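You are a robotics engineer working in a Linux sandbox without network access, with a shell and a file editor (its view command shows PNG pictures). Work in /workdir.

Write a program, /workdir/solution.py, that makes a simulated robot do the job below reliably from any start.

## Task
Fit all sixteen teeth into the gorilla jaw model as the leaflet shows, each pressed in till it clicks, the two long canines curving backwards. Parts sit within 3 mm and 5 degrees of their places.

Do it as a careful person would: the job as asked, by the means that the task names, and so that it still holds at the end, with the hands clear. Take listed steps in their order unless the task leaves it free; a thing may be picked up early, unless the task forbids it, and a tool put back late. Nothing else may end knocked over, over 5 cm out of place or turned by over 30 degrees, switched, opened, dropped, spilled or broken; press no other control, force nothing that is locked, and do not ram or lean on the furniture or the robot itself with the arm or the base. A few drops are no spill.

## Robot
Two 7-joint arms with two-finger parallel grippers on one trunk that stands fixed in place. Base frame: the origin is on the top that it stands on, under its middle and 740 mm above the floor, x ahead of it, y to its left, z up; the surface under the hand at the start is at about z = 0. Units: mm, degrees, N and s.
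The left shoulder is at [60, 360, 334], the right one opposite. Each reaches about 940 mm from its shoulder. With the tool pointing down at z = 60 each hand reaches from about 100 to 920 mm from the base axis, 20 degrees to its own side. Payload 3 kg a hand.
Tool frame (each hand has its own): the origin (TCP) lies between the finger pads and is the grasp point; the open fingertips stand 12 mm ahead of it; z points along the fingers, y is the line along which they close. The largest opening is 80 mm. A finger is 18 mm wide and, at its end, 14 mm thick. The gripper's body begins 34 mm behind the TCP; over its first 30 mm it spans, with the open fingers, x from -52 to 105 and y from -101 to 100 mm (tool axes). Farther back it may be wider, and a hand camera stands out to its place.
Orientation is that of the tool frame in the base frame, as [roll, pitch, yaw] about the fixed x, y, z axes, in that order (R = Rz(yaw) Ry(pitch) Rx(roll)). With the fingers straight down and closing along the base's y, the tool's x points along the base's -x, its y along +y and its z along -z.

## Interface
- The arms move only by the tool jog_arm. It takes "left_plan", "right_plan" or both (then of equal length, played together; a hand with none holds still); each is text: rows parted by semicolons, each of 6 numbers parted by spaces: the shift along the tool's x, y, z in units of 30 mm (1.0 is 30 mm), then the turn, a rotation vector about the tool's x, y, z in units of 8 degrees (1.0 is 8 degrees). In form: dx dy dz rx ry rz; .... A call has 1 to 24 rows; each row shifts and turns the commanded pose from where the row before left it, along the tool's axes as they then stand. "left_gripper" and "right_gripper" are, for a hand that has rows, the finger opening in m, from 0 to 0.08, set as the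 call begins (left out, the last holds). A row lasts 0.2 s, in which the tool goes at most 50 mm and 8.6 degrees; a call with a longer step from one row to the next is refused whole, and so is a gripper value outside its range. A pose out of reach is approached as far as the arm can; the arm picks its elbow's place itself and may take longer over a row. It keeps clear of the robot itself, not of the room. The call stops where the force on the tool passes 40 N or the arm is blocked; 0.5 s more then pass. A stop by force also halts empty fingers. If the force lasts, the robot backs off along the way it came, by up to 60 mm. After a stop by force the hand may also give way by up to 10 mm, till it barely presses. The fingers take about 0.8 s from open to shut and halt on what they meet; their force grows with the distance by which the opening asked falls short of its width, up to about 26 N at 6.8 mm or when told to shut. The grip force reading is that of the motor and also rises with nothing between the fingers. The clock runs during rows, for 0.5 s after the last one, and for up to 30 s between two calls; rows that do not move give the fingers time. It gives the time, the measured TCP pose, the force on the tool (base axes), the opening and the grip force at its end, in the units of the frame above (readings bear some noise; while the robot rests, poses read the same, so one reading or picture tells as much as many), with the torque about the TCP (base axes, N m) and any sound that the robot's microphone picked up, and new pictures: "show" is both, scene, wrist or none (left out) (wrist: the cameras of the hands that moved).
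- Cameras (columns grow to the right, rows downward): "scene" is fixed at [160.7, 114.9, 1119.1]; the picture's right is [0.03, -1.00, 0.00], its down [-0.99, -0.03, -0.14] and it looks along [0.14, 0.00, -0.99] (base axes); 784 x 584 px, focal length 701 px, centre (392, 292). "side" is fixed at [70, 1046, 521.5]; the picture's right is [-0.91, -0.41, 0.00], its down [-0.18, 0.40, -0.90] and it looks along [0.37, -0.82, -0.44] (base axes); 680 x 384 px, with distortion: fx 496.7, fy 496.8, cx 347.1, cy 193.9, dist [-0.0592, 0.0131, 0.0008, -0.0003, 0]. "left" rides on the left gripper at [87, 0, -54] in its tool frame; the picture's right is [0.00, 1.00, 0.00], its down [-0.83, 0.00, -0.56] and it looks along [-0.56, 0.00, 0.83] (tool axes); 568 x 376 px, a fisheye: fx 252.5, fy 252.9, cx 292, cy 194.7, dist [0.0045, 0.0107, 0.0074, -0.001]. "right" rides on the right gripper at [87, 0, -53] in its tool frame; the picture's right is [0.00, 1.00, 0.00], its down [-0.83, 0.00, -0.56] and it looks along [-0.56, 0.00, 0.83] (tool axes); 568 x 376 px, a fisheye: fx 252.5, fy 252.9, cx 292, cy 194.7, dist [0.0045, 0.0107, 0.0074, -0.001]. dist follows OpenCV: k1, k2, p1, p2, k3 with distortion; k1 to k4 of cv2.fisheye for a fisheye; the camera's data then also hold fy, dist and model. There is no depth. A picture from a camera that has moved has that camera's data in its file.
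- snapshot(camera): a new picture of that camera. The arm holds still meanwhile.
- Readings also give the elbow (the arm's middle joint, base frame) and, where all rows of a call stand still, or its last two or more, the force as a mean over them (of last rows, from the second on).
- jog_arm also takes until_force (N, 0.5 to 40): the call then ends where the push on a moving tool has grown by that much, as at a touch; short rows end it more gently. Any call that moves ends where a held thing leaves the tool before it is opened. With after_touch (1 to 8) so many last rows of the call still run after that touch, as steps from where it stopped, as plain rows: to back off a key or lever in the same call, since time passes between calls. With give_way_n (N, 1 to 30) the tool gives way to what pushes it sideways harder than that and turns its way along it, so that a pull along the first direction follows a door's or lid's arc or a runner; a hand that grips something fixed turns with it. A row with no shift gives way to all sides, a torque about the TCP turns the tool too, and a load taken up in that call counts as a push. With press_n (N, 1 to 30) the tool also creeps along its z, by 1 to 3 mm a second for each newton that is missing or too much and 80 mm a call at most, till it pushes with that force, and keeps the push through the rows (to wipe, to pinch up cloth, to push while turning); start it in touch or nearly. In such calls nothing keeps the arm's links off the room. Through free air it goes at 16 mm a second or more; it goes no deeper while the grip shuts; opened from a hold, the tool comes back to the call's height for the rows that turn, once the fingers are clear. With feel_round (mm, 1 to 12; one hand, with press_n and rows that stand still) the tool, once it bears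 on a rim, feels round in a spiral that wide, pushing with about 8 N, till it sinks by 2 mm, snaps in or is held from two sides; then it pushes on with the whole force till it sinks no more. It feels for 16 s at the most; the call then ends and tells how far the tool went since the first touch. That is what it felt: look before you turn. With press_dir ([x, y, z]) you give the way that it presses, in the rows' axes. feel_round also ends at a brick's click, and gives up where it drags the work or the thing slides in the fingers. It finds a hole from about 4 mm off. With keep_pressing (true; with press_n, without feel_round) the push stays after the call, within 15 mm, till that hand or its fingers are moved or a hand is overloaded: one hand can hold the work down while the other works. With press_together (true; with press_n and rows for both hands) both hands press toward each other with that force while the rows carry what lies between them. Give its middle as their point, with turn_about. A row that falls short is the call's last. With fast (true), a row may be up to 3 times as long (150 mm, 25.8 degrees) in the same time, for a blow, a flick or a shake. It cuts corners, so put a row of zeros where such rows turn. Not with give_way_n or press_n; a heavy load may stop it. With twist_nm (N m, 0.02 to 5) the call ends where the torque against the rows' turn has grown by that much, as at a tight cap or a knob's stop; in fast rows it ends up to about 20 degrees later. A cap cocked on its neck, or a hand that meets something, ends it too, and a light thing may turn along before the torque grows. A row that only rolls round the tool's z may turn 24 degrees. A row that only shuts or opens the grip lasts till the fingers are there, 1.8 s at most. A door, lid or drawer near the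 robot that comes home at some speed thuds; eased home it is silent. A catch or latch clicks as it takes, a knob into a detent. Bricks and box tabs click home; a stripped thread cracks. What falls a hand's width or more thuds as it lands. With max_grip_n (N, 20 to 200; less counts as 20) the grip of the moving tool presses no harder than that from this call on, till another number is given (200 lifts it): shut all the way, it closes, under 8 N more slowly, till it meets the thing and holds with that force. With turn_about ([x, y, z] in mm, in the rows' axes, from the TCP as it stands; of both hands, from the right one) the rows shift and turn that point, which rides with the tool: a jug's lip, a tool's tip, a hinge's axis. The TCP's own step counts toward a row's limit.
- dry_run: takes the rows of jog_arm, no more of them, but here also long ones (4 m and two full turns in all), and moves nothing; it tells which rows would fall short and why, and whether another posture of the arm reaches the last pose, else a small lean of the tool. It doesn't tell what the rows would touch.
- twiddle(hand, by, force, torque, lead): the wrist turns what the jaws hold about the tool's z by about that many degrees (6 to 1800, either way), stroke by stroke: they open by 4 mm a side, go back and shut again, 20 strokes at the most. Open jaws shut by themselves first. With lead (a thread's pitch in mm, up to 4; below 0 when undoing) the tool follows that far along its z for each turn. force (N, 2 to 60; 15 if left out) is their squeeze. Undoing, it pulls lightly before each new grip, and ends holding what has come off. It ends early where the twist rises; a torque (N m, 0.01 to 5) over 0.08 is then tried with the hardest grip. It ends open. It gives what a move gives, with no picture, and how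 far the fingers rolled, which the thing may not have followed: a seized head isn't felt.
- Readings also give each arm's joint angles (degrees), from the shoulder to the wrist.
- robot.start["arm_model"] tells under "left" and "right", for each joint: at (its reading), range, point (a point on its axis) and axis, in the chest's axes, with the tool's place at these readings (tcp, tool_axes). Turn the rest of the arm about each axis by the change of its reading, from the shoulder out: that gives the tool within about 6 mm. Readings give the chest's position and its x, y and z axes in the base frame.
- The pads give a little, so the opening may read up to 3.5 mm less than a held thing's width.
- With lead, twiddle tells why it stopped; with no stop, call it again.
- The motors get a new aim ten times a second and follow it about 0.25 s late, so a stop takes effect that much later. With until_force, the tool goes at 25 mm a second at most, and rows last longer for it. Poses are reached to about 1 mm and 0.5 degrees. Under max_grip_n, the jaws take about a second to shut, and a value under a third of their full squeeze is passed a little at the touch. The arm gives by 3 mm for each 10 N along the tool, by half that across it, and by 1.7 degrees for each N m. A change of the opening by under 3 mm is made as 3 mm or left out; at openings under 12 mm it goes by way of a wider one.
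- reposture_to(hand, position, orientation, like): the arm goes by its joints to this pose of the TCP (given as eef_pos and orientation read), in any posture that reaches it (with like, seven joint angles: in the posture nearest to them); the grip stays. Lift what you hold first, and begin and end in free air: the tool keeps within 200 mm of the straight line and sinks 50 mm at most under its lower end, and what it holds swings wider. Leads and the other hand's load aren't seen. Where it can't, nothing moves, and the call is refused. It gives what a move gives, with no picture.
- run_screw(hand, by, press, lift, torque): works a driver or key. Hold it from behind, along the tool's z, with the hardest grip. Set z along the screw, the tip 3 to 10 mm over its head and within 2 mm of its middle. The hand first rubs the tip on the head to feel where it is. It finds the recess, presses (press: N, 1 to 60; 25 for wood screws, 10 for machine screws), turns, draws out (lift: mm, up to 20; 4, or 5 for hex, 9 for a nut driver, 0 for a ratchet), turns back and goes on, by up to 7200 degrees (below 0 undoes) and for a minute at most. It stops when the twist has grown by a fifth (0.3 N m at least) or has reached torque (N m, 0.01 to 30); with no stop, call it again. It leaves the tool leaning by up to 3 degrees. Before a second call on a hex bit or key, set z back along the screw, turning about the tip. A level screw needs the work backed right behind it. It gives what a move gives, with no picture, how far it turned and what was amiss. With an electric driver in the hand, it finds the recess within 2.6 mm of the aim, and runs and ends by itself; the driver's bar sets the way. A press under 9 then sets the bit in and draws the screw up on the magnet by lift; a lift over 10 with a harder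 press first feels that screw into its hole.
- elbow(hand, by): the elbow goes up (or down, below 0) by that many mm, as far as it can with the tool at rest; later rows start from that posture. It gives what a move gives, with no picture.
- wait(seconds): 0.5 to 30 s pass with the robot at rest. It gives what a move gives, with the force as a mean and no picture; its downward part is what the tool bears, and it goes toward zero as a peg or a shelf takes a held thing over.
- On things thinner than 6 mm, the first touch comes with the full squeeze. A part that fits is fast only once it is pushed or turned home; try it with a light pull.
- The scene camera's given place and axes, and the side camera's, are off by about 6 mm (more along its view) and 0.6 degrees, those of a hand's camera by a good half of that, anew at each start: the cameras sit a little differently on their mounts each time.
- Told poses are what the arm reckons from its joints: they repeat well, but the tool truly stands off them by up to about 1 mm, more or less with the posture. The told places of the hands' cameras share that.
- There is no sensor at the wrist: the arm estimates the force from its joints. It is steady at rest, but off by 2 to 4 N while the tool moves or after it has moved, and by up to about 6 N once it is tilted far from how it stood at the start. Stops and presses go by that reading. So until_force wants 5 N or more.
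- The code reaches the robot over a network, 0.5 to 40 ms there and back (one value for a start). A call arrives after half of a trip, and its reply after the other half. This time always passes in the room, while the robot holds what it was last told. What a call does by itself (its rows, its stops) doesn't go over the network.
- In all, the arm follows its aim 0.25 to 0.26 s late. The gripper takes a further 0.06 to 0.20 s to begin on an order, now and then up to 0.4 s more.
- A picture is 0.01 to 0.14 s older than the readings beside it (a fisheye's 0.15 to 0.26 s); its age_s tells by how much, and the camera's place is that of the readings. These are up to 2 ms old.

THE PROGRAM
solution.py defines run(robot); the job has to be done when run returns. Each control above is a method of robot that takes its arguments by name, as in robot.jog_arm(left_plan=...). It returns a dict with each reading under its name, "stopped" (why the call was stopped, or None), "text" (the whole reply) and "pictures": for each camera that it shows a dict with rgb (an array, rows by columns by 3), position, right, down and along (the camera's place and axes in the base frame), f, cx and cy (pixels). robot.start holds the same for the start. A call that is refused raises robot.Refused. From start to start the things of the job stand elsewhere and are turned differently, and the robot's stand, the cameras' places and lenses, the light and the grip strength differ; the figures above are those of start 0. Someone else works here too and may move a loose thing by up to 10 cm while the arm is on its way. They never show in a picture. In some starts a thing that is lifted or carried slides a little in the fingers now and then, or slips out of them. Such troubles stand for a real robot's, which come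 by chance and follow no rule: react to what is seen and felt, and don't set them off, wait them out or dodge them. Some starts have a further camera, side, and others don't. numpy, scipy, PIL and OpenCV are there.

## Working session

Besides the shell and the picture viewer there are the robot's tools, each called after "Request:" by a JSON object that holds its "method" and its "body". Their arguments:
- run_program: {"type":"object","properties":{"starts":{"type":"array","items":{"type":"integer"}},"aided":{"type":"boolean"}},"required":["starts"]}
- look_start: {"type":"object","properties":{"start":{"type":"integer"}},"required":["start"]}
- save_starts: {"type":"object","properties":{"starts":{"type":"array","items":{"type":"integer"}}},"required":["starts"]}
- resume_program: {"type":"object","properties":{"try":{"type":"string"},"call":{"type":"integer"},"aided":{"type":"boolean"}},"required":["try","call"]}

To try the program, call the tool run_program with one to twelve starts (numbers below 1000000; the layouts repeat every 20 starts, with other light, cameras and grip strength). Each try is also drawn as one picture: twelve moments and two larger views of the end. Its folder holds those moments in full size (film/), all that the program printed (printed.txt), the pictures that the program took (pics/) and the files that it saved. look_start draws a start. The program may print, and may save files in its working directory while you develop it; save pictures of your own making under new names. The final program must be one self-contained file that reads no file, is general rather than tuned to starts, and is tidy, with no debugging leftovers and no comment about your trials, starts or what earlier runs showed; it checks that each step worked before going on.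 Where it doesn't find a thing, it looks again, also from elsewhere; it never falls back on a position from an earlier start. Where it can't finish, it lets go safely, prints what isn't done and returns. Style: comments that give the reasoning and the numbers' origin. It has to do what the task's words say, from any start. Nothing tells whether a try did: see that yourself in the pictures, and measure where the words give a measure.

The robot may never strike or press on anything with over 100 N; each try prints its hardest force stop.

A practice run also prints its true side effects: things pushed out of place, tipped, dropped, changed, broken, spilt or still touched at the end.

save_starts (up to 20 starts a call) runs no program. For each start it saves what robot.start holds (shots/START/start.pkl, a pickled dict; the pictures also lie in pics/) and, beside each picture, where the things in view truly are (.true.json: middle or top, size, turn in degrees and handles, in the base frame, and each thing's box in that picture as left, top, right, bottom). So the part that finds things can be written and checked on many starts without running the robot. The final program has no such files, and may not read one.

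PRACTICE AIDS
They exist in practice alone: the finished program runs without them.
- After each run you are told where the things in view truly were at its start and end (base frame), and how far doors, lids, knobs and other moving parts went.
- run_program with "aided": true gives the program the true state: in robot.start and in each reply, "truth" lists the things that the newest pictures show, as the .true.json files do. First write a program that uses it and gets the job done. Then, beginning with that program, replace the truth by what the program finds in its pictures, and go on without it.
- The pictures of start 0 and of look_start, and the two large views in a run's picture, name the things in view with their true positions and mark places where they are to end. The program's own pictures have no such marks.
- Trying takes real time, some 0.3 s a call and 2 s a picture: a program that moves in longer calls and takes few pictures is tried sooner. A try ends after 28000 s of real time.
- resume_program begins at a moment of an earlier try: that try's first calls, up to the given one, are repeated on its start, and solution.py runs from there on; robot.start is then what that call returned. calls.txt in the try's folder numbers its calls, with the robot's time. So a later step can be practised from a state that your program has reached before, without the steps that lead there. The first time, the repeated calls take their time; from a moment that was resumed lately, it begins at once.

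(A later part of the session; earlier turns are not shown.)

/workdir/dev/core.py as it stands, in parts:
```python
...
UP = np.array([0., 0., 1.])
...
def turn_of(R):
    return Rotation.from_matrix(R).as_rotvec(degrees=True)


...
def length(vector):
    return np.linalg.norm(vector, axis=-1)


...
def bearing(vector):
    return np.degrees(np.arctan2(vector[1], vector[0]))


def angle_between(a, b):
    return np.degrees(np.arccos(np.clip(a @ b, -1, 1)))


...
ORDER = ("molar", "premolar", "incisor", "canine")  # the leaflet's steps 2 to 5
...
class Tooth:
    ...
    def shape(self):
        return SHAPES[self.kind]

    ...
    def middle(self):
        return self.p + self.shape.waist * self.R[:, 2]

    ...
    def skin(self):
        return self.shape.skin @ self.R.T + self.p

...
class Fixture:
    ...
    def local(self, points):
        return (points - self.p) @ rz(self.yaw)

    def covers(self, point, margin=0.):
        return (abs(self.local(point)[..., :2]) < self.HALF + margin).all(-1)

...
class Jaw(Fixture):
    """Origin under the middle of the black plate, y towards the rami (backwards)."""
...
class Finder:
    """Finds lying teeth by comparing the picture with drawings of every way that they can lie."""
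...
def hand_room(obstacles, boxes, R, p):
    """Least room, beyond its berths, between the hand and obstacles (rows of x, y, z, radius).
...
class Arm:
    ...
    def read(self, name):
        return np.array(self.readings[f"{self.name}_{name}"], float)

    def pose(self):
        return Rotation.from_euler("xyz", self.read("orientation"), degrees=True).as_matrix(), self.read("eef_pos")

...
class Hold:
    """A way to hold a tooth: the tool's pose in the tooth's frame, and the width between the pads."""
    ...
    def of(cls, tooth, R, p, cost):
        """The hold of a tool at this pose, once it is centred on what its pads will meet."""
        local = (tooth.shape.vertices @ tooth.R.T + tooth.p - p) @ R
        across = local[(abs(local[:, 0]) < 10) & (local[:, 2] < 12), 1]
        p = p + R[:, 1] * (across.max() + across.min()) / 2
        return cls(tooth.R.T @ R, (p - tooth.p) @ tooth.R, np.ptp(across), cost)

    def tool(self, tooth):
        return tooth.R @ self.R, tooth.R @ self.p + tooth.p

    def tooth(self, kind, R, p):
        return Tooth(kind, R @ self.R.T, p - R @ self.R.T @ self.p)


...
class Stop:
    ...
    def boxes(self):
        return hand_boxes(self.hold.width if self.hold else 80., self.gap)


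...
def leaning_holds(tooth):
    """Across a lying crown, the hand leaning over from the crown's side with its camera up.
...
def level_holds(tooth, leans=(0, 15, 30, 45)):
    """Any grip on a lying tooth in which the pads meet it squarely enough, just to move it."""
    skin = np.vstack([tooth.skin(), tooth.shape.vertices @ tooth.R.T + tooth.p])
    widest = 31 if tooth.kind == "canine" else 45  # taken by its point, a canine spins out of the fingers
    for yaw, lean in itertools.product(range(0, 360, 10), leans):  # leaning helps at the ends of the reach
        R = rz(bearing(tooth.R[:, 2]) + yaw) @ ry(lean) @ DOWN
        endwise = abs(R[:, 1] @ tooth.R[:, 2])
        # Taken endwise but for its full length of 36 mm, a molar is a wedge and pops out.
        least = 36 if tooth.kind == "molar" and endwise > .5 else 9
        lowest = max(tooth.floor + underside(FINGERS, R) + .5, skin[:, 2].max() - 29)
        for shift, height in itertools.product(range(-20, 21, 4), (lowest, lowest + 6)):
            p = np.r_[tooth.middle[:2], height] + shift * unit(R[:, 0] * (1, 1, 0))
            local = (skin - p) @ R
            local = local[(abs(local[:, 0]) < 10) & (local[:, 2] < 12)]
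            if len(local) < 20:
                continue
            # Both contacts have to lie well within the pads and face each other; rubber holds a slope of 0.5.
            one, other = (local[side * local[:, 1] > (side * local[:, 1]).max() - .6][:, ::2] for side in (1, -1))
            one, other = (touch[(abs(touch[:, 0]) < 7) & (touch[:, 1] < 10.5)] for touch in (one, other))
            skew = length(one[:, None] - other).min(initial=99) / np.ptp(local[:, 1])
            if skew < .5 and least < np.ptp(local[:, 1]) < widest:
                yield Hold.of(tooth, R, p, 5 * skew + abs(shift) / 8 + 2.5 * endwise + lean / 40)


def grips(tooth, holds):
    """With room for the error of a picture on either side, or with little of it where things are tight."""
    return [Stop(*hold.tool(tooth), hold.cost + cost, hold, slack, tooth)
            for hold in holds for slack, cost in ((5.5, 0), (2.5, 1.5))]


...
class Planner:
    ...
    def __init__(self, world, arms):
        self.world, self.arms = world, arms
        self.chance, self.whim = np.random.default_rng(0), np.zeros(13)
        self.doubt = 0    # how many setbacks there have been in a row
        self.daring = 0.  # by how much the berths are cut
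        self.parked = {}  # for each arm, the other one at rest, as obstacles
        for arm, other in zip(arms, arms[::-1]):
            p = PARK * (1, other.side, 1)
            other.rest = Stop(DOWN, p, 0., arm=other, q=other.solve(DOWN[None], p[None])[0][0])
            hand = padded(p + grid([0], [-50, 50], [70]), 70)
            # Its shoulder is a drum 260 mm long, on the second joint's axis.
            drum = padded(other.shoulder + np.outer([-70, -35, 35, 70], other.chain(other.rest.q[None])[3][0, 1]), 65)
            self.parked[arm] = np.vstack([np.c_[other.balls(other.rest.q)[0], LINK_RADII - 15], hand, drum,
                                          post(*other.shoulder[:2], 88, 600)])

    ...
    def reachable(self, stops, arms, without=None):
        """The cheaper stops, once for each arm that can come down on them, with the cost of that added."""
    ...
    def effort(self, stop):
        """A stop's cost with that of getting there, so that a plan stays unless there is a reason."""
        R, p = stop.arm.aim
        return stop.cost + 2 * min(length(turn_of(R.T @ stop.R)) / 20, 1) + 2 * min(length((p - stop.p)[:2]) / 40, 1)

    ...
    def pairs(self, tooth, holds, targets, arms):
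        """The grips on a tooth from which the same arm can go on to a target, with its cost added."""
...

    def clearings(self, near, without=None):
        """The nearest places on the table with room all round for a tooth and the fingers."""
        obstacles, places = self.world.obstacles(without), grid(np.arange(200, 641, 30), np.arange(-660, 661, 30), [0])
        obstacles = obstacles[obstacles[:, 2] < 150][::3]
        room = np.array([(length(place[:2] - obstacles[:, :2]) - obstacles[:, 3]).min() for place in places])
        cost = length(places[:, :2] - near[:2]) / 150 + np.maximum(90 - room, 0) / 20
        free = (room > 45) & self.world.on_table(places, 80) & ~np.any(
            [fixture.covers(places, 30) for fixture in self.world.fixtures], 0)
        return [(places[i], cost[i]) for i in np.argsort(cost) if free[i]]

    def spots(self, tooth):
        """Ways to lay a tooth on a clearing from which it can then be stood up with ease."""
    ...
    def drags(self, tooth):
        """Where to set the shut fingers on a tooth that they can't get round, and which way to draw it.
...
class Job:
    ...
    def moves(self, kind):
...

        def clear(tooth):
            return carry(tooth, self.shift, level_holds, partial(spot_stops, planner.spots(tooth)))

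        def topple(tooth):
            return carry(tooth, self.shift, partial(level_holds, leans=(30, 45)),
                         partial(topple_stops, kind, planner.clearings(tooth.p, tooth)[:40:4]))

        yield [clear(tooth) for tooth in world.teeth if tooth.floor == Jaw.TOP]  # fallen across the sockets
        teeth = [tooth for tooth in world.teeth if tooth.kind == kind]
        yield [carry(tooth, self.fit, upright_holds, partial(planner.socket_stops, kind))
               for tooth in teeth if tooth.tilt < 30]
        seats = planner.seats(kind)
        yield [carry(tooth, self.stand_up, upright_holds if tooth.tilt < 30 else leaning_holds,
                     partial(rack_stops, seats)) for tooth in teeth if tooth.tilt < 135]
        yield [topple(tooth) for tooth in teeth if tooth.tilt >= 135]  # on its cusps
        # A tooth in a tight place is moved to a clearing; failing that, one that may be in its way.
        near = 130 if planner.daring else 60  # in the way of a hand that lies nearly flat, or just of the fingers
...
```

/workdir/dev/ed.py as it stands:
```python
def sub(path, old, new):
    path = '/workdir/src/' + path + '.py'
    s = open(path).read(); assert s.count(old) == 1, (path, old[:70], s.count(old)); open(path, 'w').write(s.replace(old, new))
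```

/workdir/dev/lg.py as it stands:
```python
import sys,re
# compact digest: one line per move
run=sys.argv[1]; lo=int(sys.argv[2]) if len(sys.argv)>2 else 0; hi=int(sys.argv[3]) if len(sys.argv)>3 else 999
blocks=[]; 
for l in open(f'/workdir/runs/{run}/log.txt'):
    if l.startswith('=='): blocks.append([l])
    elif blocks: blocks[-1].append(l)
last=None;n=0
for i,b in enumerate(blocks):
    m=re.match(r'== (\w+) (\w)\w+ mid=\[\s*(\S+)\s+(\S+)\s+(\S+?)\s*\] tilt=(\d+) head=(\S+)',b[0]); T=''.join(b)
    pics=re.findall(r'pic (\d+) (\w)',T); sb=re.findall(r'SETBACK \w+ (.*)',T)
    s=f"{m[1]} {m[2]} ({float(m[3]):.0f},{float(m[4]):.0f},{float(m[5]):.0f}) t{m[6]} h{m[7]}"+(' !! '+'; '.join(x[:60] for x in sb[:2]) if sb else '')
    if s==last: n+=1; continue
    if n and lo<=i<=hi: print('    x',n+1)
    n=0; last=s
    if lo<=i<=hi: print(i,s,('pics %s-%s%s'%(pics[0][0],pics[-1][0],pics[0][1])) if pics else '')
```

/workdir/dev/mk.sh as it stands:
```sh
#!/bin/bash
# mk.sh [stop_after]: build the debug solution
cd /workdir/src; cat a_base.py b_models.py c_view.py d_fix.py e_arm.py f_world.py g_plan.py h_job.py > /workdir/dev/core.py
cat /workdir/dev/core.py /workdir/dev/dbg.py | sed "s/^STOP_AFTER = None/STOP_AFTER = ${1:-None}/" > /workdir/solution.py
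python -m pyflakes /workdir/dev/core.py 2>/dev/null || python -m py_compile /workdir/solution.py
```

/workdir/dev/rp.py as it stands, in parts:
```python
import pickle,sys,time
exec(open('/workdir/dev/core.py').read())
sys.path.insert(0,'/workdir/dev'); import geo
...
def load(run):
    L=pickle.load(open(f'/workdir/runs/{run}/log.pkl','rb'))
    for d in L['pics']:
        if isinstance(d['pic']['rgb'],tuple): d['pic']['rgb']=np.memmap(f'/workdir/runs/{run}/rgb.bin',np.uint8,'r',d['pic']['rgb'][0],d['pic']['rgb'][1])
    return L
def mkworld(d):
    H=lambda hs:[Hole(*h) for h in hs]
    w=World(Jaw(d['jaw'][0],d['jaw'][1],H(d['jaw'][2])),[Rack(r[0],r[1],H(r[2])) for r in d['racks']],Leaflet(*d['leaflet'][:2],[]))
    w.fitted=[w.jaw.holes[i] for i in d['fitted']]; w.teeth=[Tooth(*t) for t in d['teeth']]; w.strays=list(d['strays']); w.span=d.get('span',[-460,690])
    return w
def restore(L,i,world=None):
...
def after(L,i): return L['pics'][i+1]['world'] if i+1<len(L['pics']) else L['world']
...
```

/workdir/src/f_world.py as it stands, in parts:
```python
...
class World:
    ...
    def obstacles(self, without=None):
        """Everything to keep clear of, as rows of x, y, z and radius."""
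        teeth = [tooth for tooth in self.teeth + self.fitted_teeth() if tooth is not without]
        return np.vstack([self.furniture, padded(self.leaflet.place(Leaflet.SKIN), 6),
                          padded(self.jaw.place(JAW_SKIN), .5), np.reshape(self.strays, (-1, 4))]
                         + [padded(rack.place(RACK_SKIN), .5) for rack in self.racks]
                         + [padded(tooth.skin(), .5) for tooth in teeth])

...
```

View /workdir/runs/030_start47/film.png

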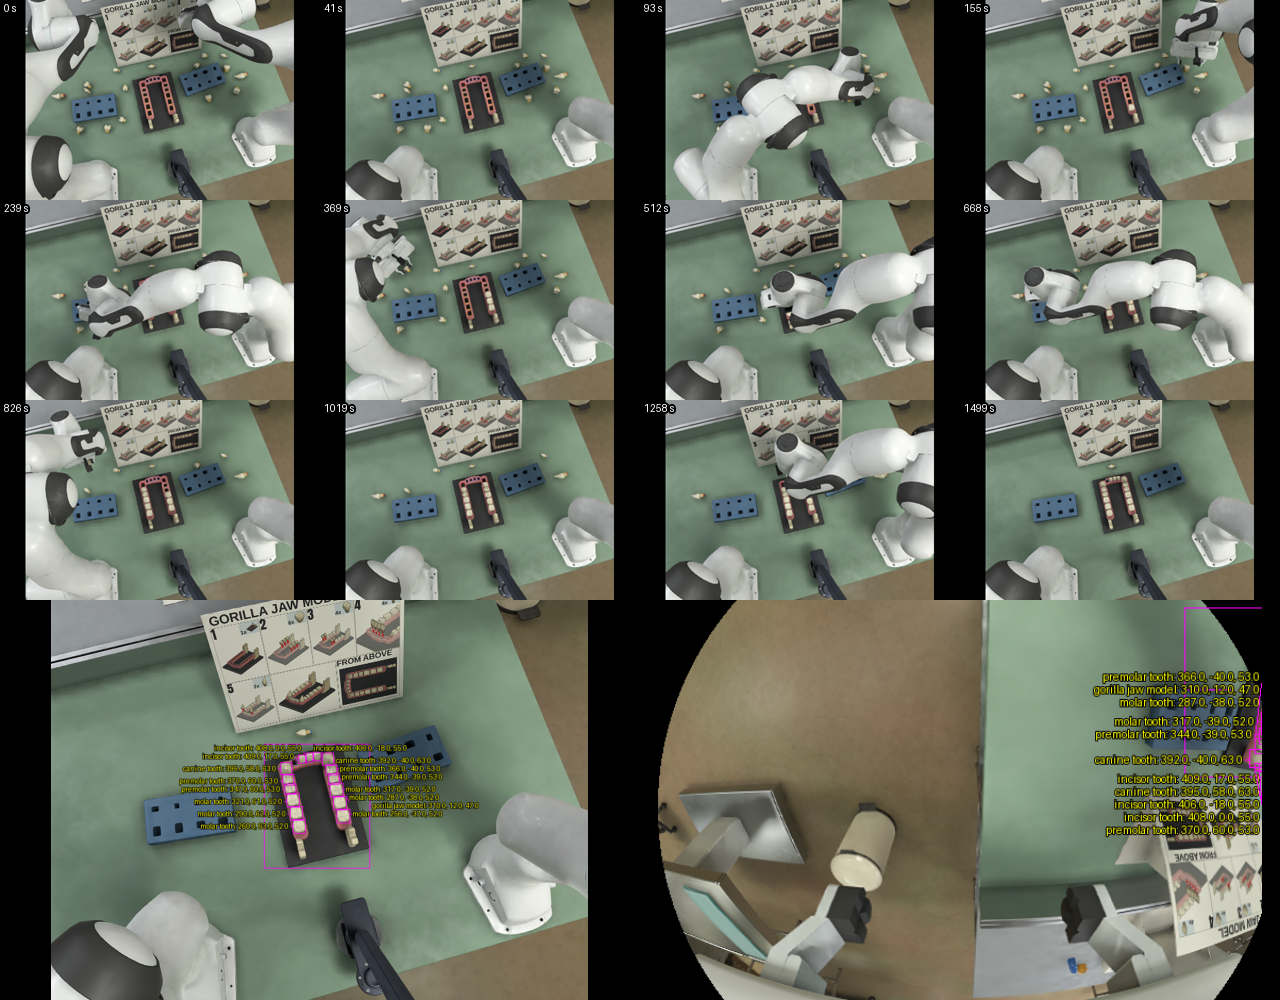

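```bash
cd /workdir && cat > /tmp/e5.py <<'E'
import sys; sys.path.insert(0,'/workdir/dev')
from ed import sub
sub('g_plan', '''    def clearings(self, near, without=None):
''', '''    def shut_in(self, tooth):
        """Whether a lying tooth couldn't be taken with 2 mm to spare once all up to its kind are fitted."""
        jaw, kinds = self.world.jaw, ORDER[:ORDER.index(tooth.kind) + 1]
        if tooth not in self.verdicts:
            later = copy(self)
            later.world, later.daring = copy(self.world), -2.
            later.world.teeth, later.world.fitted = [], [socket for socket in jaw.holes if socket.kind in kinds]
            near = tooth.tilt >= 30 and jaw.covers(tooth.middle, 100)  # the hand is about twice that wide
            self.verdicts[tooth] = near and not later.reachable(grips(tooth, level_holds(tooth)), self.arms)
        return self.verdicts[tooth]

    def clearings(self, near, without=None):
''')
sub('g_plan', '''        self.parked = {}  # for each arm, the other one at rest, as obstacles
''', '''        self.verdicts = {}  # of shut_in, which takes a second
        self.parked = {}  # for each arm, the other one at rest, as obstacles
''')
sub('h_job', '''        yield [clear(tooth) for tooth in world.teeth if tooth.floor == Jaw.TOP]  # fallen across the sockets
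''', '''        # First those that have fallen across the sockets, or that the fitted ones would shut in.
        urgent = [tooth for tooth in world.teeth if tooth.floor == Jaw.TOP or planner.shut_in(tooth)]
        yield [clear(tooth) for tooth in urgent]
        yield [(tooth, planner.drags, self.drag) for tooth in urgent]
''')
E
python /tmp/e5.py && bash dev/mk.sh && cat > dev/t23.py <<'E'
exec(open('/workdir/dev/rp.py').read().split("if __name__")[0])
import glob
for run in sys.argv[1].split(','):
    L=load(run); i=next(i for i,d in enumerate(L['pics']) if 'approach' in d['where'])
    job,arm,v=restore(L,i); w=job.world; P=job.planner; out=[]; t0=time.time()
    for t in w.teeth:
        if P.shut_in(t):
            o=P.pairs(t,level_holds,partial(spot_stops,P.spots(t)),job.arms)
            out.append(f"{t.kind} {t.middle[:2].round()} loc {w.jaw.local(t.middle)[:2].round()} clear {len(o)}"+('' if o else f' drags {len(P.drags(t))}'))
    print(run,'%.0fs'%(time.time()-t0),out,flush=True)
E
(python dev/t23.py 030_start47,030_start57,030_start21,030_start22,030_start24,030_start25,030_start26,030_start29,027_start35,027_start36 > /tmp/a.txt 2>&1 &); python dev/t23.py 027_start43,027_start48,027_start52,027_start40,018_start10,018_start11,019_start13,019_start14,019_start18,019_start19 > /tmp/b.txt 2>&1; sleep 15; cat /tmp/a.txt /tmp/b.txt
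```

```text
030_start47 11s ['incisor [488.  -6.] loc [ -12. -178.] clear 40']
030_start57 8s []
030_start21 8s []
030_start22 14s []
030_start24 11s []
030_start25 6s []
030_start26 9s []
030_start29 8s []
027_start35 13s []
027_start36 13s []
027_start43 8s []
027_start48 14s ['canine [297. 285.] loc [-145.  -75.] clear 0 drags 33']
027_start52 10s []
027_start40 5s []
018_start10 27s ['incisor [363. 230.] loc [-136.   62.] clear 0 drags 37', 'molar [283. 248.] loc [-156.  -18.] clear 0 drags 70']
018_start11 8s []
019_start13 12s []
019_start14 6s []
019_start18 11s []
019_start19 18s ['incisor [361.  92.] loc [-104.   78.] clear 0 drags 50']
```

```bash
cd /workdir && cat > /tmp/t.py <<'E'
exec(open('/workdir/dev/rp.py').read().split("if __name__")[0])
for run in ['030_start47','027_start48','018_start10','019_start19']:
    L=load(run); i=next(i for i,d in enumerate(L['pics']) if 'approach' in d['where'])
    job,arm,v=restore(L,i); w=job.world; P=job.planner
    for t in list(w.teeth):
        if P.shut_in(t):
            keep=w.teeth; w.teeth=[]; out=[]
            for f in ([],[s for s in w.jaw.holes if ORDER.index(s.kind)<=ORDER.index(t.kind)]):
                w.fitted=f
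                for d in (-2,0,2.2):
                    P.daring=d; out.append((len(P.reachable(grips(t,level_holds(t)),job.arms)),len(P.reachable(grips(t,leaning_holds(t)),job.arms))))
            w.teeth=keep; w.fitted=[]; P.daring=0; print(run,t.kind,t.middle,out)
E
python /tmp/t.py; python dev/lg.py 027_start48 | grep -n " c " ; python dev/lg.py 018_start10 | grep -e "(36.,2[23]" -e "(28.,2[45]";  python dev/lg.py 019_start19 | grep -e "(36.,9"
```

```text
030_start47 incisor [487.8  -6.    7.6] [(40, 0), (48, 0), (56, 0), (0, 0), (0, 0), (0, 0)]
027_start48 canine [297.3 285.3  11.9] [(0, 0), (2, 0), (40, 0), (0, 0), (0, 0), (21, 0)]
018_start10 incisor [362.9 229.7   8.5] [(0, 0), (0, 0), (90, 0), (0, 0), (0, 0), (14, 0)]
018_start10 molar [282.7 247.9  13.5] [(0, 0), (4, 0), (207, 0), (0, 0), (0, 0), (145, 0)]
019_start19 incisor [360.6  91.9   8.5] [(0, 0), (0, 0), (2, 0), (0, 0), (0, 0), (2, 0)]
43:42 fit c (383,-86,34) t2 h-113 pics 93-94r
44:43 drag c (298,286,12) t105 h139 pics 95-96r
45:44 shift c (315,265,12) t104 h136 pics 97-97l
46:45 stand_up c (530,480,12) t104 h76 pics 98-99l
47:46 fit c (382,-87,34) t0 h0 pics 100-102r
14 drag m (283,248,13) t66 h-86 pics 43-44r
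33 shift i (360,92,8) t93 h24 !! from close by, there is no room to take the incisor pics 82-82r
37 drag i (360,92,8) t93 h24 pics 88-89r
```

```bash
cd /workdir && for r in 57 21 22 24 25 26 29; do echo "-- $r"; python dev/lg.py 030_start$r | grep -A1 -e '!!' -e drag | grep -v '^--' | cut -c1-150; done; grep -h -B1 "SHORT" runs/030_start2[45]/log.txt | grep -v -e SHORT -e '^--' | cut -c1-200
```

```text
-- 57
8 shift m (474,-134,13) t65 h173 !! the tooth slipped out pics 32-33r
9 shift m (347,353,15) t69 h-64 pics 34-34r
43 drag c (383,371,12) t95 h-173 pics 97-98l
44 shift c (426,374,12) t102 h-177 !! the fingers missed the canine pics 99-100l
45 shift c (423,373,12) t104 h-162 pics 101-101l
-- 21
30 stand_up i (323,-338,8) t85 h-147 !! from close by, there is no room to take the incisor pics 76-76r
31 shift i (323,-338,7) t87 h-148 pics 77-77r
-- 22
11 stand_up m (432,520,16) t73 h-63 !! the molar isn't where it was pics 39-39l
12 shift m (474,241,14) t66 h-92 pics 40-40l
-- 24
12 stand_up m (321,578,16) t73 h-88 !! the molar isn't where it was pics 40-40l
13 stand_up m (260,570,14) t69 h11 pics 41-42l
30 shift i (459,358,8) t93 h-51 !! the left arm didn't get to its aim pics 74-74l
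31 shift i (459,-195,8) t87 h-114 !! the fingers missed the incisor pics 75-77l
32 shift i (434,-180,8) t86 h-164 pics 78-78l
-- 25
11 shift m (516,-144,14) t66 h73 !! the tooth slipped out pics 41-42l
12 shift m (512,-225,14) t66 h-3 pics 43-43r
13 stand_up m (620,-270,14) t66 h87 !! the tooth slipped out pics 44-45r
14 shift m (594,-99,15) t70 h-11 pics 46-46l
22 shift p (332,-18,10) t79 h-177 !! the left arm didn't get to its aim pics 61-61l
23 shift p (403,522,10) t78 h124 pics 62-62l
33 shift i (333,375,7) t87 h17 !! the tooth slipped out pics 81-82l
34 stand_up i (376,663,8) t86 h35 pics 83-84l
-- 26
34 drag i (526,-50,7) t87 h159 pics 81-82l
35 shift i (518,-85,8) t86 h157 pics 83-83l
40 shift c (492,-30,12) t98 h32 !! from close by, there is no room to take the canine pics 93-93l
41 drag c (491,-29,12) t95 h31 pics 94-95l
42 shift c (498,-70,12) t97 h44 pics 96-96l
-- 29
10 stand_up m (261,234,16) t73 h-24 !! the molar isn't where it was pics 38-38r
11 shift m (366,-105,14) t65 h-12 pics 39-39l
   [658] jog_arm left p=[464.6 353.   37.6] F=[0.7 0.4 0.3] gap=21.1 heard=None stop=stopped in row 2 (left hand): the force on the tool changed by as much as was asked; the commanded pose now lies on
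   [328] jog_arm left p=[ 560.5 -150.    76.1] F=[ 1.   1.2 -1. ] gap=0.0 heard=None stop=stopped in row 3 (left hand): the held thing left the tool; the commanded pose is now the measured one
   [358] reposture_to right p=[ 606.4 -257.4  141.8] F=[-0.5  1.3 -0.5] gap=0.0 heard=thud stop=stopped (right hand): the held thing left the tool; the commanded pose is now the measured one
   [524] jog_arm left p=[332.3 -17.   35.9] F=[ 0.5 -0.5  2. ] gap=36.4 heard=None stop=stopped in row 2 (left hand): the force on the tool changed by as much as was asked; the commanded pose now lies
   [723] jog_arm left p=[380.4 629.3  73. ] F=[ 2.4  1.4 -0.8] gap=0.0 heard=thud stop=stopped in row 3 (left hand): the held thing left the tool; the commanded pose is now the measured one
```

```bash
cd /workdir && grep -A9 "^== shift molar mid=\[ *47[34]" runs/030_start57/log.txt | head -12 | cut -c1-210; grep -A7 "^== shift canine mid=\[ *42[56]" runs/030_start57/log.txt | cut -c1-210; grep -A16 "^== shift incisor mid=\[ *45[89]" runs/030_start24/log.txt | head -34| cut -c1-210;  grep -A6 "^== shift premolar mid=\[ *33[12]" runs/030_start25/log.txt | cut -c1-210
```

```text
== shift molar mid=[ 474.1 -134.1   13.3] tilt=65 head=173 floor=0.0 trust=0.97 fail=1 t=361 cpu=69 MB=287
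   [219] pic 32 right
  refresh Jaw True [0. 0. 0.] 0.00
  refresh Rack True [0.1 0.6 0.6] -0.03
  took molar mid=[ 474.  -133.6   13.4] tilt=65 head=174 floor=0.0 trust=1.72 fail=1 right p=[ 476.5 -134.8   20. ] lean=0 slack=5.5 w=35.3 cost=8.8 drop=0.0 gap 31.6 
   [224] jog_arm right p=[ 476.4 -135.    75.6] F=[ 0.8 -0.5 -0.4] gap=0.0 heard=None stop=stopped in row 3 (right hand): the held thing left the tool; the commanded pose is now the measured one
  SHORT 224 right aim [ 476.4 -135.    75.6] is [ 476.4 -135.    75.6] turn [0. 0. 0.] q [ 28.3  17.1   0.1 142.1  -0.1  20.9 -35.5] | time_s: 391.6 left_eef_pos: [379.9, 619.7, 329.7] left_orientation: [-179.8
!! SETBACK advance the tooth slipped out
PRINT Beginning anew: the tooth slipped out.
   [229] pic 33 right
== shift canine mid=[426.5 374.3  12.1] tilt=102 head=-177 floor=0.0 trust=0.97 fail=1 t=1638 cpu=278 MB=289
   [908] pic 99 left
  refresh Rack True [ 0.4 -0.  -0.6] 0.14
!! SETBACK advance the fingers missed the canine
PRINT Beginning anew: the fingers missed the canine.
   [917] pic 100 left
  refresh Rack True [-0.4 -0.1  0.5] -0.06
== shift canine mid=[423.1 372.6  12. ] tilt=104 head=-162 floor=0.0 trust=0.96 fail=2 t=1660 cpu=285 MB=289
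== shift incisor mid=[458.6 358.1   7.8] tilt=93 head=-51 floor=0.0 trust=1.71 fail=1 t=1123 cpu=150 MB=308
   [655] pic 74 left
  refresh Rack True [-0.1  0.7 -0. ] -0.20
   [658] jog_arm left p=[464.6 353.   37.6] F=[0.7 0.4 0.3] gap=21.1 heard=None stop=stopped in row 2 (left hand): the force on the tool changed by as much as was asked; the commanded pose now lies on the row's
  SHORT 658 left aim [464.6 353.   37.6] is [464.6 353.   37.6] turn [0. 0. 0.] q [  5.   18.8  -2.6 146.  -23.3  27.4 -26.5] | time_s: 1140.9 left_eef_pos: [464.6, 353.0, 37.6] left_orientation: [180.0, -15.2,
!! SETBACK advance the left arm didn't get to its aim
PRINT Beginning anew: the left arm didn't get to its aim.
== shift incisor mid=[ 459.  -195.2    7.8] tilt=87 head=-114 floor=0.0 trust=1.27 fail=1 t=1141 cpu=157 MB=308
   [663] pic 75 left
  refresh Rack True [ 0.6  0.1 -0.5] 0.02
!! SETBACK advance the fingers missed the incisor
PRINT Beginning anew: the fingers missed the incisor.
   [672] pic 76 left
  refresh Rack False [0. 0. 0.] 0.00
   [675] pic 77 left
  refresh Rack False [0. 0. 0.] 0.00
== shift incisor mid=[ 434.2 -179.8    7.6] tilt=86 head=-164 floor=0.0 trust=0.46 fail=1 t=1171 cpu=165 MB=308
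   [678] pic 78 left
  refresh Rack True [-0.4 -0.2 -0.8] -0.07
  took incisor mid=[ 434.1 -179.7    7.5] tilt=85 head=-163 floor=0.0 trust=1.10 fail=1 left p=[ 442.1 -178.7   14. ] lean=0 slack=5.5 w=17.7 cost=3.6 drop=0.0 gap 16.2 
== stand_up incisor mid=[ 530.  -240.     7.6] tilt=86 head=-164 floor=0.0 trust=0.50 fail=2 t=1204 cpu=171 MB=308
   [691] pic 79 left
  took incisor mid=[ 530.5 -240.2    7.7] tilt=85 head=-164 floor=0.0 trust=1.61 fail=2 left p=[ 527.7 -241.    16.5] lean=45 slack=5.5 w=17.1 cost=4.9 drop=0.0 gap 15.7 
   [701] pic 80 left
--
== shift incisor mid=[459.5 359.    8.5] tilt=95 head=-51 floor=0.0 trust=1.71 fail=2 t=1266 cpu=178 MB=308
   [731] pic 83 left
  refresh Rack True [-0.1 -0.2  0.2] -0.00
  took incisor mid=[459.5 358.7   8.6] tilt=95 head=-51 floor=0.0 trust=1.57 fail=2 left p=[464.6 352.5  21.9] lean=15 slack=2.5 w=15.8 cost=12.0 drop=0.0 gap 14.6 
== stand_up incisor mid=[530.  390.    8.5] tilt=95 head=69 floor=0.0 trust=0.50 fail=3 t=1293 cpu=181 MB=308
   [744] pic 84 left
  took incisor mid=[530.  389.9   8.5] tilt=94 head=69 floor=0.0 trust=1.57 fail=3 left p=[531.1 392.7  16.2] lean=50 slack=5.5 w=16.0 cost=7.9 drop=0.0 gap 14.6 
   [753] pic 85 left
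  in hand: shift [ 0.3 -0.1  0. ] turn [ 0.4  0.3 -0.6] support 0.71 
== shift premolar mid=[332.4 -17.8  10.4] tilt=79 head=-177 floor=0.0 trust=1.27 fail=1 t=968 cpu=175 MB=339
   [521] pic 61 left
  refresh Jaw True [0. 0. 0.] 0.00
  refresh Rack True [-0.6  0.3  0.5] -0.14
   [524] jog_arm left p=[332.3 -17.   35.9] F=[ 0.5 -0.5  2. ] gap=36.4 heard=None stop=stopped in row 2 (left hand): the force on the tool changed by as much as was asked; the commanded pose now lies on the ro
  SHORT 524 left aim [332.3 -17.   35.9] is [332.3 -17.   35.9] turn [0. 0. 0.] q [ 60.5  24.3  -2.1 137.1 -66.   31.9 -36.8] | time_s: 988.7 left_eef_pos: [332.3, -17.0, 35.9] left_orientation: [-179.8, -30.0,
!! SETBACK advance the left arm didn't get to its aim
--
== shift premolar mid=[331.9 -16.6  10.4] tilt=79 head=-176 floor=0.0 trust=1.68 fail=2 t=1083 cpu=199 MB=340
   [579] pic 67 left
  refresh Jaw True [0. 0. 0.] 0.00
  refresh Rack True [0.3 0.8 0.3] 0.14
  took premolar mid=[332.1 -16.8  10.3] tilt=79 head=-177 floor=0.0 trust=1.31 fail=2 left p=[328.2 -17.5  22.7] lean=45 slack=5.5 w=24.1 cost=9.8 drop=0.0 gap 22.0 
== stand_up premolar mid=[200.  -30.   10.4] tilt=79 head=-56 floor=0.0 trust=0.50 fail=3 t=1119 cpu=205 MB=340
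   [592] pic 68 left
```

```bash
cd /workdir && cat > /tmp/e6.py <<'E'
import sys; sys.path.insert(0,'/workdir/dev')
from ed import sub
sub('g_plan', """            if skew < .5 and least < np.ptp(local[:, 1]) < widest:
                yield Hold.of(tooth, R, p, 5 * skew + abs(shift) / 8 + 2.5 * endwise + lean / 40)
""", """            if skew < .5 and 9 < np.ptp(local[:, 1]) < widest:
                hold = Hold.of(tooth, R, p, 5 * skew + abs(shift) / 8 + 2.5 * endwise + lean / 40)
                # Taken endwise by less than its whole length, a molar is a wedge and pops out.
                if tooth.kind != "molar" or endwise < .5 or hold.width > 36.3:
                    yield hold
""")
sub('g_plan', """        # Taken endwise but for its full length of 36 mm, a molar is a wedge and pops out.
        least = 36 if tooth.kind == "molar" and endwise > .5 else 9
""", "")
E
python /tmp/e6.py && bash dev/mk.sh && python dev/rp.py 030_start24 75,76,77,78 2 1.1
```

```text
(no output)
```

View /workdir/v/o.png

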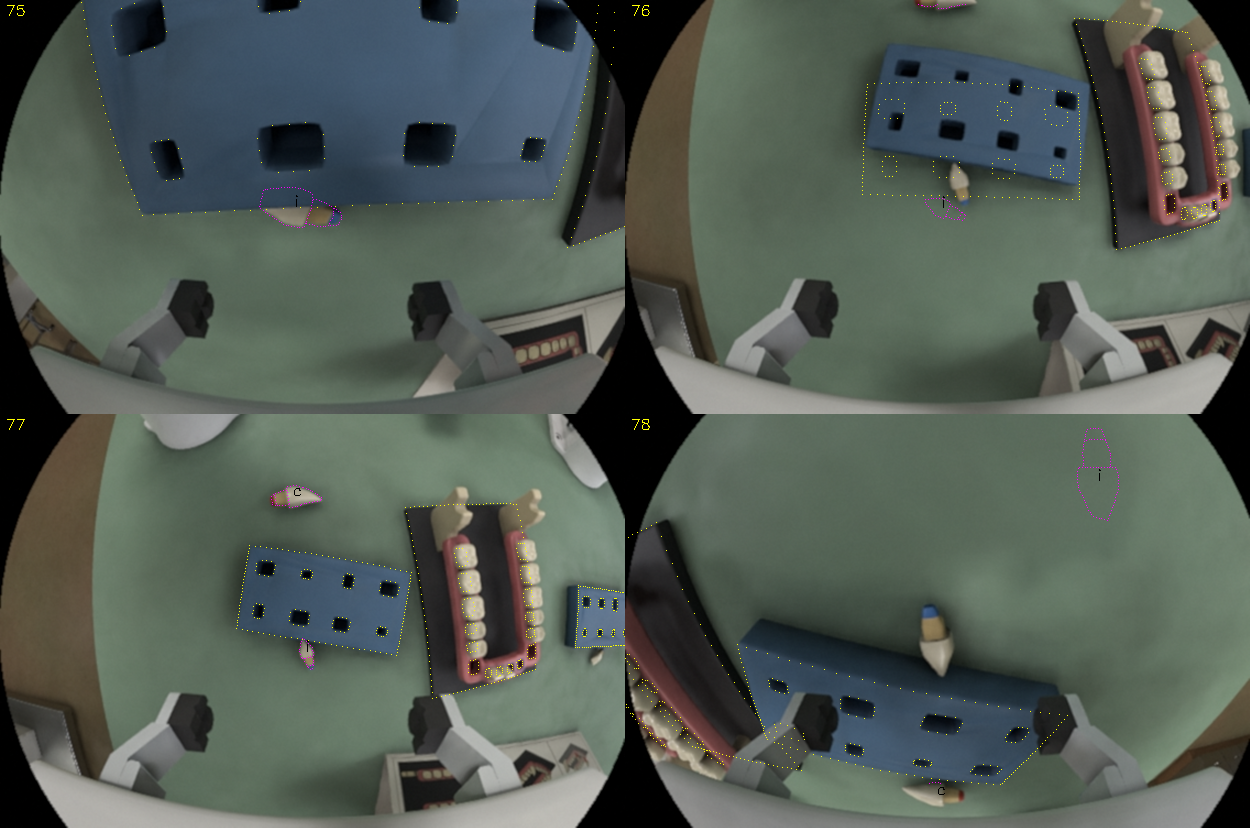

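```bash
cd /workdir && cat > /tmp/t.py <<'E'
exec(open('/workdir/dev/rp.py').read().split("if __name__")[0])
L=load('030_start24'); job,arm,v=restore(L,75,after(L,75)); w=job.world; P=job.planner
t=min(w.teeth,key=lambda t:length(t.middle[:2]-(459,-195))); print(t.middle,t.tilt,bearing(t.R[:,2]),t.trust); P.daring=1
o=sorted(P.pairs(t,level_holds,partial(spot_stops,P.spots(t)),job.arms),key=P.effort)
R0,p0=arm.pose(); print(p0,R0)
for s in o[:6]:
    loc=(t.shape.vertices@t.R.T+t.p-s.p)@s.R; a,b=loc[loc[:,1].argmax()],loc[loc[:,1].argmin()]
    print(s.arm.name,s.p,'w %.1f slack %.1f eff %.1f'%(s.hold.width,s.slack,P.effort(s)),'ang %.0f lean %.0f'%(angle_between(s.R[:,1],t.R[:,2]),angle_between(-s.R[:,2],UP)),a,b,'room %.1f'%hand_room(w.obstacles(t),s.boxes(),s.R,s.p),turn_of(R0.T@s.R))
print([ (r.p,r.yaw) for r in w.racks],[(r.p,r.yaw) for r in mkworld(L['world']).racks])
E
python /tmp/t.py; sed -n 663,669p runs/030_start24/calls.txt
```

```text
[ 459.  -195.2    7.8] 86.77751422660697 -113.55020110338138 0.0
[ 471.3 -188.4   63.9] [[-1.   0.1 -0. ]
 [ 0.1  1.   0. ]
 [ 0.   0.  -1. ]]
left [ 471.4 -188.4   14. ] w 29.9 slack 5.5 eff 9.9 ang 160 lean 0 [ 6.8 14.9  6.2] [ 16.6 -23.7  11.5] room 8.9 [ 0.1 -0.2 -0.1]
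left [ 471.4 -188.4   14. ] w 29.9 slack 2.5 eff 11.4 ang 160 lean 0 [ 6.8 14.9  6.2] [ 16.6 -23.7  11.5] room 9.0 [ 0.1 -0.2 -0.1]
left [ 471.4 -188.4   14. ] w 29.9 slack 5.5 eff 11.7 ang 20 lean 0 [-16.6  23.7  11.5] [ -6.8 -14.9   6.2] room 8.9 [ -0.3  -0.2 179.8]
right [ 471.4 -188.4   14. ] w 29.9 slack 5.5 eff 12.6 ang 160 lean 0 [ 6.8 14.9  6.2] [ 16.6 -23.7  11.5] room 8.9 [ 0.1 -0.2 -0.1]
left [ 463.2 -192.2   15.9] w 38.4 slack 5.5 eff 13.0 ang 160 lean 15 [-3.3 19.2  7.6] [  4.9 -19.4  15.2] room 1.1 [ 0.1 14.8 -0.1]
left [ 471.4 -188.4   14. ] w 29.9 slack 2.5 eff 13.2 ang 20 lean 0 [-16.6  23.7  11.5] [ -6.8 -14.9   6.2] room 9.0 [ -0.3  -0.2 179.8]
[(array([385.8, 358.1,  -0.7]), np.float64(89.45737184733086)), (array([ 396.7, -165.5,   -1.1]), np.float64(89.14496832569213))] [(array([385.7, 357.9,  -0.5]), np.float64(89.45539521756677)), (array([ 368.5, -156.7,   -0.1]), np.float64(80.55415834494042))]
663 1152.7 s snapshot
664 1156.1 s jog_arm
665 1156.8 s jog_arm
666 1159.4 s jog_arm
667 1161.3 s jog_arm
668 1163.2 s jog_arm
669 1164.8 s jog_arm
```

```bash
cd /workdir && cat >> /tmp/t.py <<'E'
s=o[0]; skin=np.vstack([t.skin(),t.shape.vertices@t.R.T+t.p]); loc=(skin-s.p)@s.R; k=loc[(abs(loc[:,0])<10)&(loc[:,2]<12)]
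print(k[np.argsort(k[:,1])[:14]]); print(k[np.argsort(-k[:,1])[:8]])
E
python /tmp/t.py | tail -22
```

```text
[[  7.  -14.9  10.1]
 [  7.  -14.9  10.1]
 [  6.8 -14.9   7.9]
 [  6.8 -14.8   5.7]
 [  6.8 -14.8   5.7]
 [  6.8 -14.6   3.6]
 [  6.8 -14.6   3.6]
 [  7.1 -14.4   1.3]
 [  8.1 -13.9  -0.7]
 [  8.1 -13.9  -0.7]
 [  5.4 -13.3  10.2]
 [  5.4 -13.3  10.2]
 [  5.1 -13.3   7.9]
 [ 10.  -13.2  -1.8]]
[[ 6.8 14.9  6.2]
 [ 6.8 14.9  6.2]
 [ 6.8 14.9  7. ]
 [ 6.5 14.9  5.5]
 [ 6.8 14.9  7.6]
 [ 6.8 14.8  8.3]
 [ 6.8 14.8  9. ]
 [ 6.5 14.6  9.7]]
```

```bash
cd /workdir && cat > /tmp/t2.py <<'E'
src=open('/workdir/dev/core.py').read().replace('if tooth.kind != "molar" or endwise < .5 or hold.width > 36.3:','if True:')
import collections
for a,b,c in ((10,12,7),(12,14,7),(12,15,6),(13,15,6)):
    exec(src.replace("""            local = local[(abs(local[:, 0]) < 10) & (local[:, 2] < 12)]
            if len""",f"""            local = local[(abs(local[:, 0]) < {a}) & (local[:, 2] < {b})]
            if len""").replace("abs(touch[:, 0]) < 7",f"abs(touch[:, 0]) < {c}"))
    F=Finder(); print('window',a,b,c)
    for t in F.poses[::24]:
        if t.tilt>135: continue
        H=list(level_holds(t)); d=collections.defaultdict(list)
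        for h in H:
            R=h.tool(t)[0]; d[int(round(abs((bearing(R[:,1])-bearing(t.R[:,2])+90)%180-90)))].append(h.width)
        print('  ',t.kind[0],round(t.tilt),len(H),' '.join('%d:%d(%.0f-%.0f)'%(k,len(v),min(v),max(v)) for k,v in sorted(d.items())))
E
python /tmp/t2.py
```

```text
window 10 12 7
   m 70 1023 0:72(33-36) 10:118(18-37) 20:93(23-38) 30:60(21-37) 40:36(25-35) 50:65(14-33) 60:108(28-30) 70:138(27-28) 80:208(16-27) 90:125(16-26)
   m 66 925 0:40(32-36) 10:76(18-37) 20:57(23-38) 30:52(22-37) 40:62(33-36) 50:69(30-34) 60:94(30-32) 70:168(29-31) 80:184(28-30) 90:123(21-29)
   m 73 1129 0:49(21-37) 10:129(18-37) 20:146(18-37) 30:124(18-37) 40:97(16-37) 50:78(31-36) 60:118(31-34) 70:145(29-33) 80:153(31-32) 90:90(21-32)
   m 73 1131 0:49(21-37) 10:130(18-37) 20:148(18-37) 30:125(18-37) 40:93(16-37) 50:80(31-36) 60:118(31-34) 70:145(29-33) 80:153(31-32) 90:90(21-32)
   p 78 796 0:38(36-36) 10:70(21-37) 20:66(21-37) 30:31(30-36) 40:36(26-34) 50:49(26-31) 60:102(23-27) 70:116(24-25) 80:186(15-24) 90:102(15-23)
   p 80 802 0:24(14-38) 10:62(32-37) 20:74(21-36) 30:54(22-34) 40:51(22-31) 50:44(23-27) 60:75(23-23) 70:147(11-22) 80:164(11-21) 90:107(11-21)
   i 94 411 0:40(39-39) 10:60(29-40) 20:40(30-40) 30:18(29-39) 40:10(27-28) 50:18(18-26) 60:4(24-24) 70:16(16-19) 80:88(9-18) 90:117(13-16)
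   i 86 467 0:33(23-40) 10:50(23-40) 20:28(24-39) 30:16(24-29) 40:8(23-28) 50:24(16-26) 60:36(6-21) 70:76(15-18) 80:117(11-18) 90:79(7-17)
   c 96 364 50:1(31-31) 60:38(28-31) 70:77(18-30) 80:149(18-27) 90:99(18-26)
   c 96 365 50:1(31-31) 60:39(28-31) 70:79(18-30) 80:147(18-27) 90:99(18-26)
   c 105 442 50:4(28-28) 60:6(26-29) 70:128(24-27) 80:178(15-25) 90:126(14-24)
window 12 14 7
   m 70 803 0:68(36-36) 10:98(37-37) 20:86(38-38) 30:50(37-37) 40:28(35-35) 50:29(29-33) 60:72(29-30) 70:118(27-28) 80:146(26-27) 90:108(25-26)
   m 66 699 0:38(36-36) 10:46(37-37) 20:48(38-38) 30:42(37-37) 40:40(35-36) 50:35(34-34) 60:51(31-32) 70:144(30-31) 80:150(29-30) 90:105(28-29)
   m 73 942 0:43(37-37) 10:99(19-37) 20:127(35-37) 30:106(36-37) 40:66(36-37) 50:58(34-36) 60:90(32-34) 70:127(32-33) 80:138(31-32) 90:88(23-32)
   m 73 942 0:43(37-37) 10:99(19-37) 20:127(35-37) 30:106(36-37) 40:66(36-37) 50:58(34-36) 60:90(32-34) 70:127(32-33) 80:138(31-32) 90:88(23-32)
   p 78 576 0:38(36-36) 10:52(37-37) 20:48(37-37) 30:24(36-36) 40:16(26-34) 50:24(26-31) 60:52(26-27) 70:108(24-25) 80:122(23-24) 90:92(15-23)
   p 80 582 0:22(38-38) 10:46(35-37) 20:36(33-36) 30:22(32-34) 40:22(23-31) 50:6(23-24) 60:55(23-23) 70:138(22-22) 80:132(21-21) 90:103(11-21)
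   i 94 282 0:40(39-39) 10:56(40-40) 20:38(40-40) 30:12(39-39) 50:2(26-26) 60:4(24-24) 80:19(9-18) 90:111(13-16)
   i 86 315 0:32(39-40) 10:44(39-40) 20:14(38-39) 50:5(21-21) 60:8(19-19) 70:50(18-18) 80:92(11-18) 90:70(16-17)
   c 96 280 50:1(31-31) 60:16(28-29) 70:52(27-28) 80:122(18-27) 90:89(18-26)
   c 96 279 50:1(31-31) 60:16(28-29) 70:52(27-28) 80:121(18-27) 90:89(18-26)
   c 105 325 70:82(26-27) 80:146(24-25) 90:97(14-24)
window 12 15 6
   m 70 651 0:56(36-36) 10:84(37-37) 20:76(38-38) 30:44(37-37) 40:18(35-35) 50:10(29-29) 60:48(29-30) 70:84(27-28) 80:132(26-27) 90:99(25-26)
   m 66 553 0:38(36-36) 10:42(37-37) 20:44(38-38) 30:36(37-37) 40:30(36-36) 50:16(34-34) 60:30(31-32) 70:100(30-31) 80:124(29-30) 90:93(28-29)
   m 73 806 0:37(37-37) 10:77(35-37) 20:115(35-37) 30:95(36-37) 40:57(36-37) 50:43(35-36) 60:63(32-34) 70:114(32-33) 80:126(31-32) 90:79(32-32)
   m 73 806 0:37(37-37) 10:77(35-37) 20:115(35-37) 30:95(36-37) 40:57(36-37) 50:43(35-36) 60:63(32-34) 70:114(32-33) 80:126(31-32) 90:79(32-32)
   p 78 448 0:34(36-36) 10:48(37-37) 20:44(37-37) 30:16(36-36) 40:2(34-34) 50:2(26-26) 60:32(26-26) 70:88(25-25) 80:100(24-24) 90:82(22-23)
   p 80 477 0:22(38-38) 10:38(35-37) 20:18(34-36) 30:8(34-34) 40:14(23-31) 60:52(23-23) 70:120(22-22) 80:112(21-21) 90:93(11-21)
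   i 94 230 0:38(39-39) 10:54(40-40) 20:28(40-40) 30:6(39-39) 50:2(26-26) 80:6(16-18) 90:96(15-16)
   i 86 255 0:26(39-40) 10:38(39-40) 20:10(38-39) 60:6(19-19) 70:46(18-18) 80:69(17-18) 90:60(16-17)
   c 96 225 60:13(28-29) 70:47(27-28) 80:85(26-27) 90:80(26-26)
   c 96 225 60:13(28-29) 70:47(27-28) 80:85(26-27) 90:80(26-26)
   c 105 243 70:38(26-27) 80:122(24-25) 90:83(23-24)
window 13 15 6
   m 70 649 0:56(36-36) 10:84(37-37) 20:76(38-38) 30:44(37-37) 40:18(35-35) 50:10(29-29) 60:46(29-30) 70:84(27-28) 80:132(26-27) 90:99(25-26)
   m 66 549 0:38(36-36) 10:42(37-37) 20:44(38-38) 30:36(37-37) 40:30(36-36) 50:16(34-34) 60:28(31-32) 70:98(30-31) 80:124(29-30) 90:93(28-29)
   m 73 805 0:37(37-37) 10:76(35-37) 20:115(35-37) 30:95(36-37) 40:57(36-37) 50:43(35-36) 60:63(32-34) 70:114(32-33) 80:126(31-32) 90:79(32-32)
   m 73 805 0:37(37-37) 10:76(35-37) 20:115(35-37) 30:95(36-37) 40:57(36-37) 50:43(35-36) 60:63(32-34) 70:114(32-33) 80:126(31-32) 90:79(32-32)
   p 78 441 0:34(36-36) 10:48(37-37) 20:44(37-37) 30:16(36-36) 40:2(34-34) 60:28(26-26) 70:88(25-25) 80:100(24-24) 90:81(22-23)
   p 80 458 0:22(38-38) 10:38(35-37) 20:14(36-36) 30:8(34-34) 40:12(23-31) 60:45(23-23) 70:118(22-22) 80:112(21-21) 90:89(20-21)
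   i 94 224 0:38(39-39) 10:54(40-40) 20:28(40-40) 30:6(39-39) 80:6(16-18) 90:92(15-16)
   i 86 247 0:26(39-40) 10:38(39-40) 20:10(38-39) 70:44(18-18) 80:69(17-18) 90:60(16-17)
   c 96 212 60:11(28-29) 70:47(27-28) 80:74(26-27) 90:80(26-26)
   c 96 212 60:11(28-29) 70:47(27-28) 80:74(26-27) 90:80(26-26)
   c 105 224 70:21(26-27) 80:120(24-25) 90:83(23-24)
```

```bash
cd /workdir && cat > /tmp/e7.py <<'E'
import sys; sys.path.insert(0,'/workdir/dev')
from ed import sub
sub('g_plan', """            local = local[(abs(local[:, 0]) < 10) & (local[:, 2] < 12)]
            if len(local) < 20:
                continue
            # Both contacts have to lie well within the pads and face each other; rubber holds a slope of 0.5.
""", """            local = local[(abs(local[:, 0]) < 13) & (local[:, 2] < 15)]  # the pads and 3 to 4 mm round them
            if len(local) < 20:
                continue
            # Both contacts have to lie well within the pads and face each other; rubber holds a slope of 0.5.
""")
sub('g_plan', "abs(touch[:, 0]) < 7", "abs(touch[:, 0]) < 6")
E
python /tmp/e7.py && bash dev/mk.sh && sed -n '/^def level_holds/,/^def grips/p' src/g_plan.py; (timeout 570 python dev/t12.py 1 60 > /tmp/a.txt 2>&1 &) ; timeout 560 python dev/t12.py 3 60 > /tmp/b.txt 2>&1; sleep 10; grep -c ^ok /tmp/a.txt /tmp/b.txt; grep -v ^ok /tmp/a.txt /tmp/b.txt; grep -c drag /tmp/a.txt /tmp/b.txt
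```

```text
def level_holds(tooth, leans=(0, 15, 30, 45)):
    """Any grip on a lying tooth in which the pads meet it squarely enough, just to move it."""
    skin = np.vstack([tooth.skin(), tooth.shape.vertices @ tooth.R.T + tooth.p])
    widest = 31 if tooth.kind == "canine" else 45  # taken by its point, a canine spins out of the fingers
    for yaw, lean in itertools.product(range(0, 360, 10), leans):  # leaning helps at the ends of the reach
        R = rz(bearing(tooth.R[:, 2]) + yaw) @ ry(lean) @ DOWN
        endwise = abs(R[:, 1] @ tooth.R[:, 2])
        lowest = max(tooth.floor + underside(FINGERS, R) + .5, skin[:, 2].max() - 29)
        for shift, height in itertools.product(range(-20, 21, 4), (lowest, lowest + 6)):
            p = np.r_[tooth.middle[:2], height] + shift * unit(R[:, 0] * (1, 1, 0))
            local = (skin - p) @ R
            local = local[(abs(local[:, 0]) < 13) & (local[:, 2] < 15)]  # the pads and 3 to 4 mm round them
            if len(local) < 20:
                continue
            # Both contacts have to lie well within the pads and face each other; rubber holds a slope of 0.5.
            one, other = (local[side * local[:, 1] > (side * local[:, 1]).max() - .6][:, ::2] for side in (1, -1))
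            one, other = (touch[(abs(touch[:, 0]) < 6) & (touch[:, 1] < 10.5)] for touch in (one, other))
            skew = length(one[:, None] - other).min(initial=99) / np.ptp(local[:, 1])
            if skew < .5 and 9 < np.ptp(local[:, 1]) < widest:
                hold = Hold.of(tooth, R, p, 5 * skew + abs(shift) / 8 + 2.5 * endwise + lean / 40)
                # Taken endwise by less than its whole length, a molar is a wedge and pops out.
                if tooth.kind != "molar" or endwise < .5 or hold.width > 36.3:
                    yield hold


def grips(tooth, holds):
/tmp/a.txt:52
/tmp/b.txt:60
/tmp/a.txt:8
/tmp/b.txt:5
```

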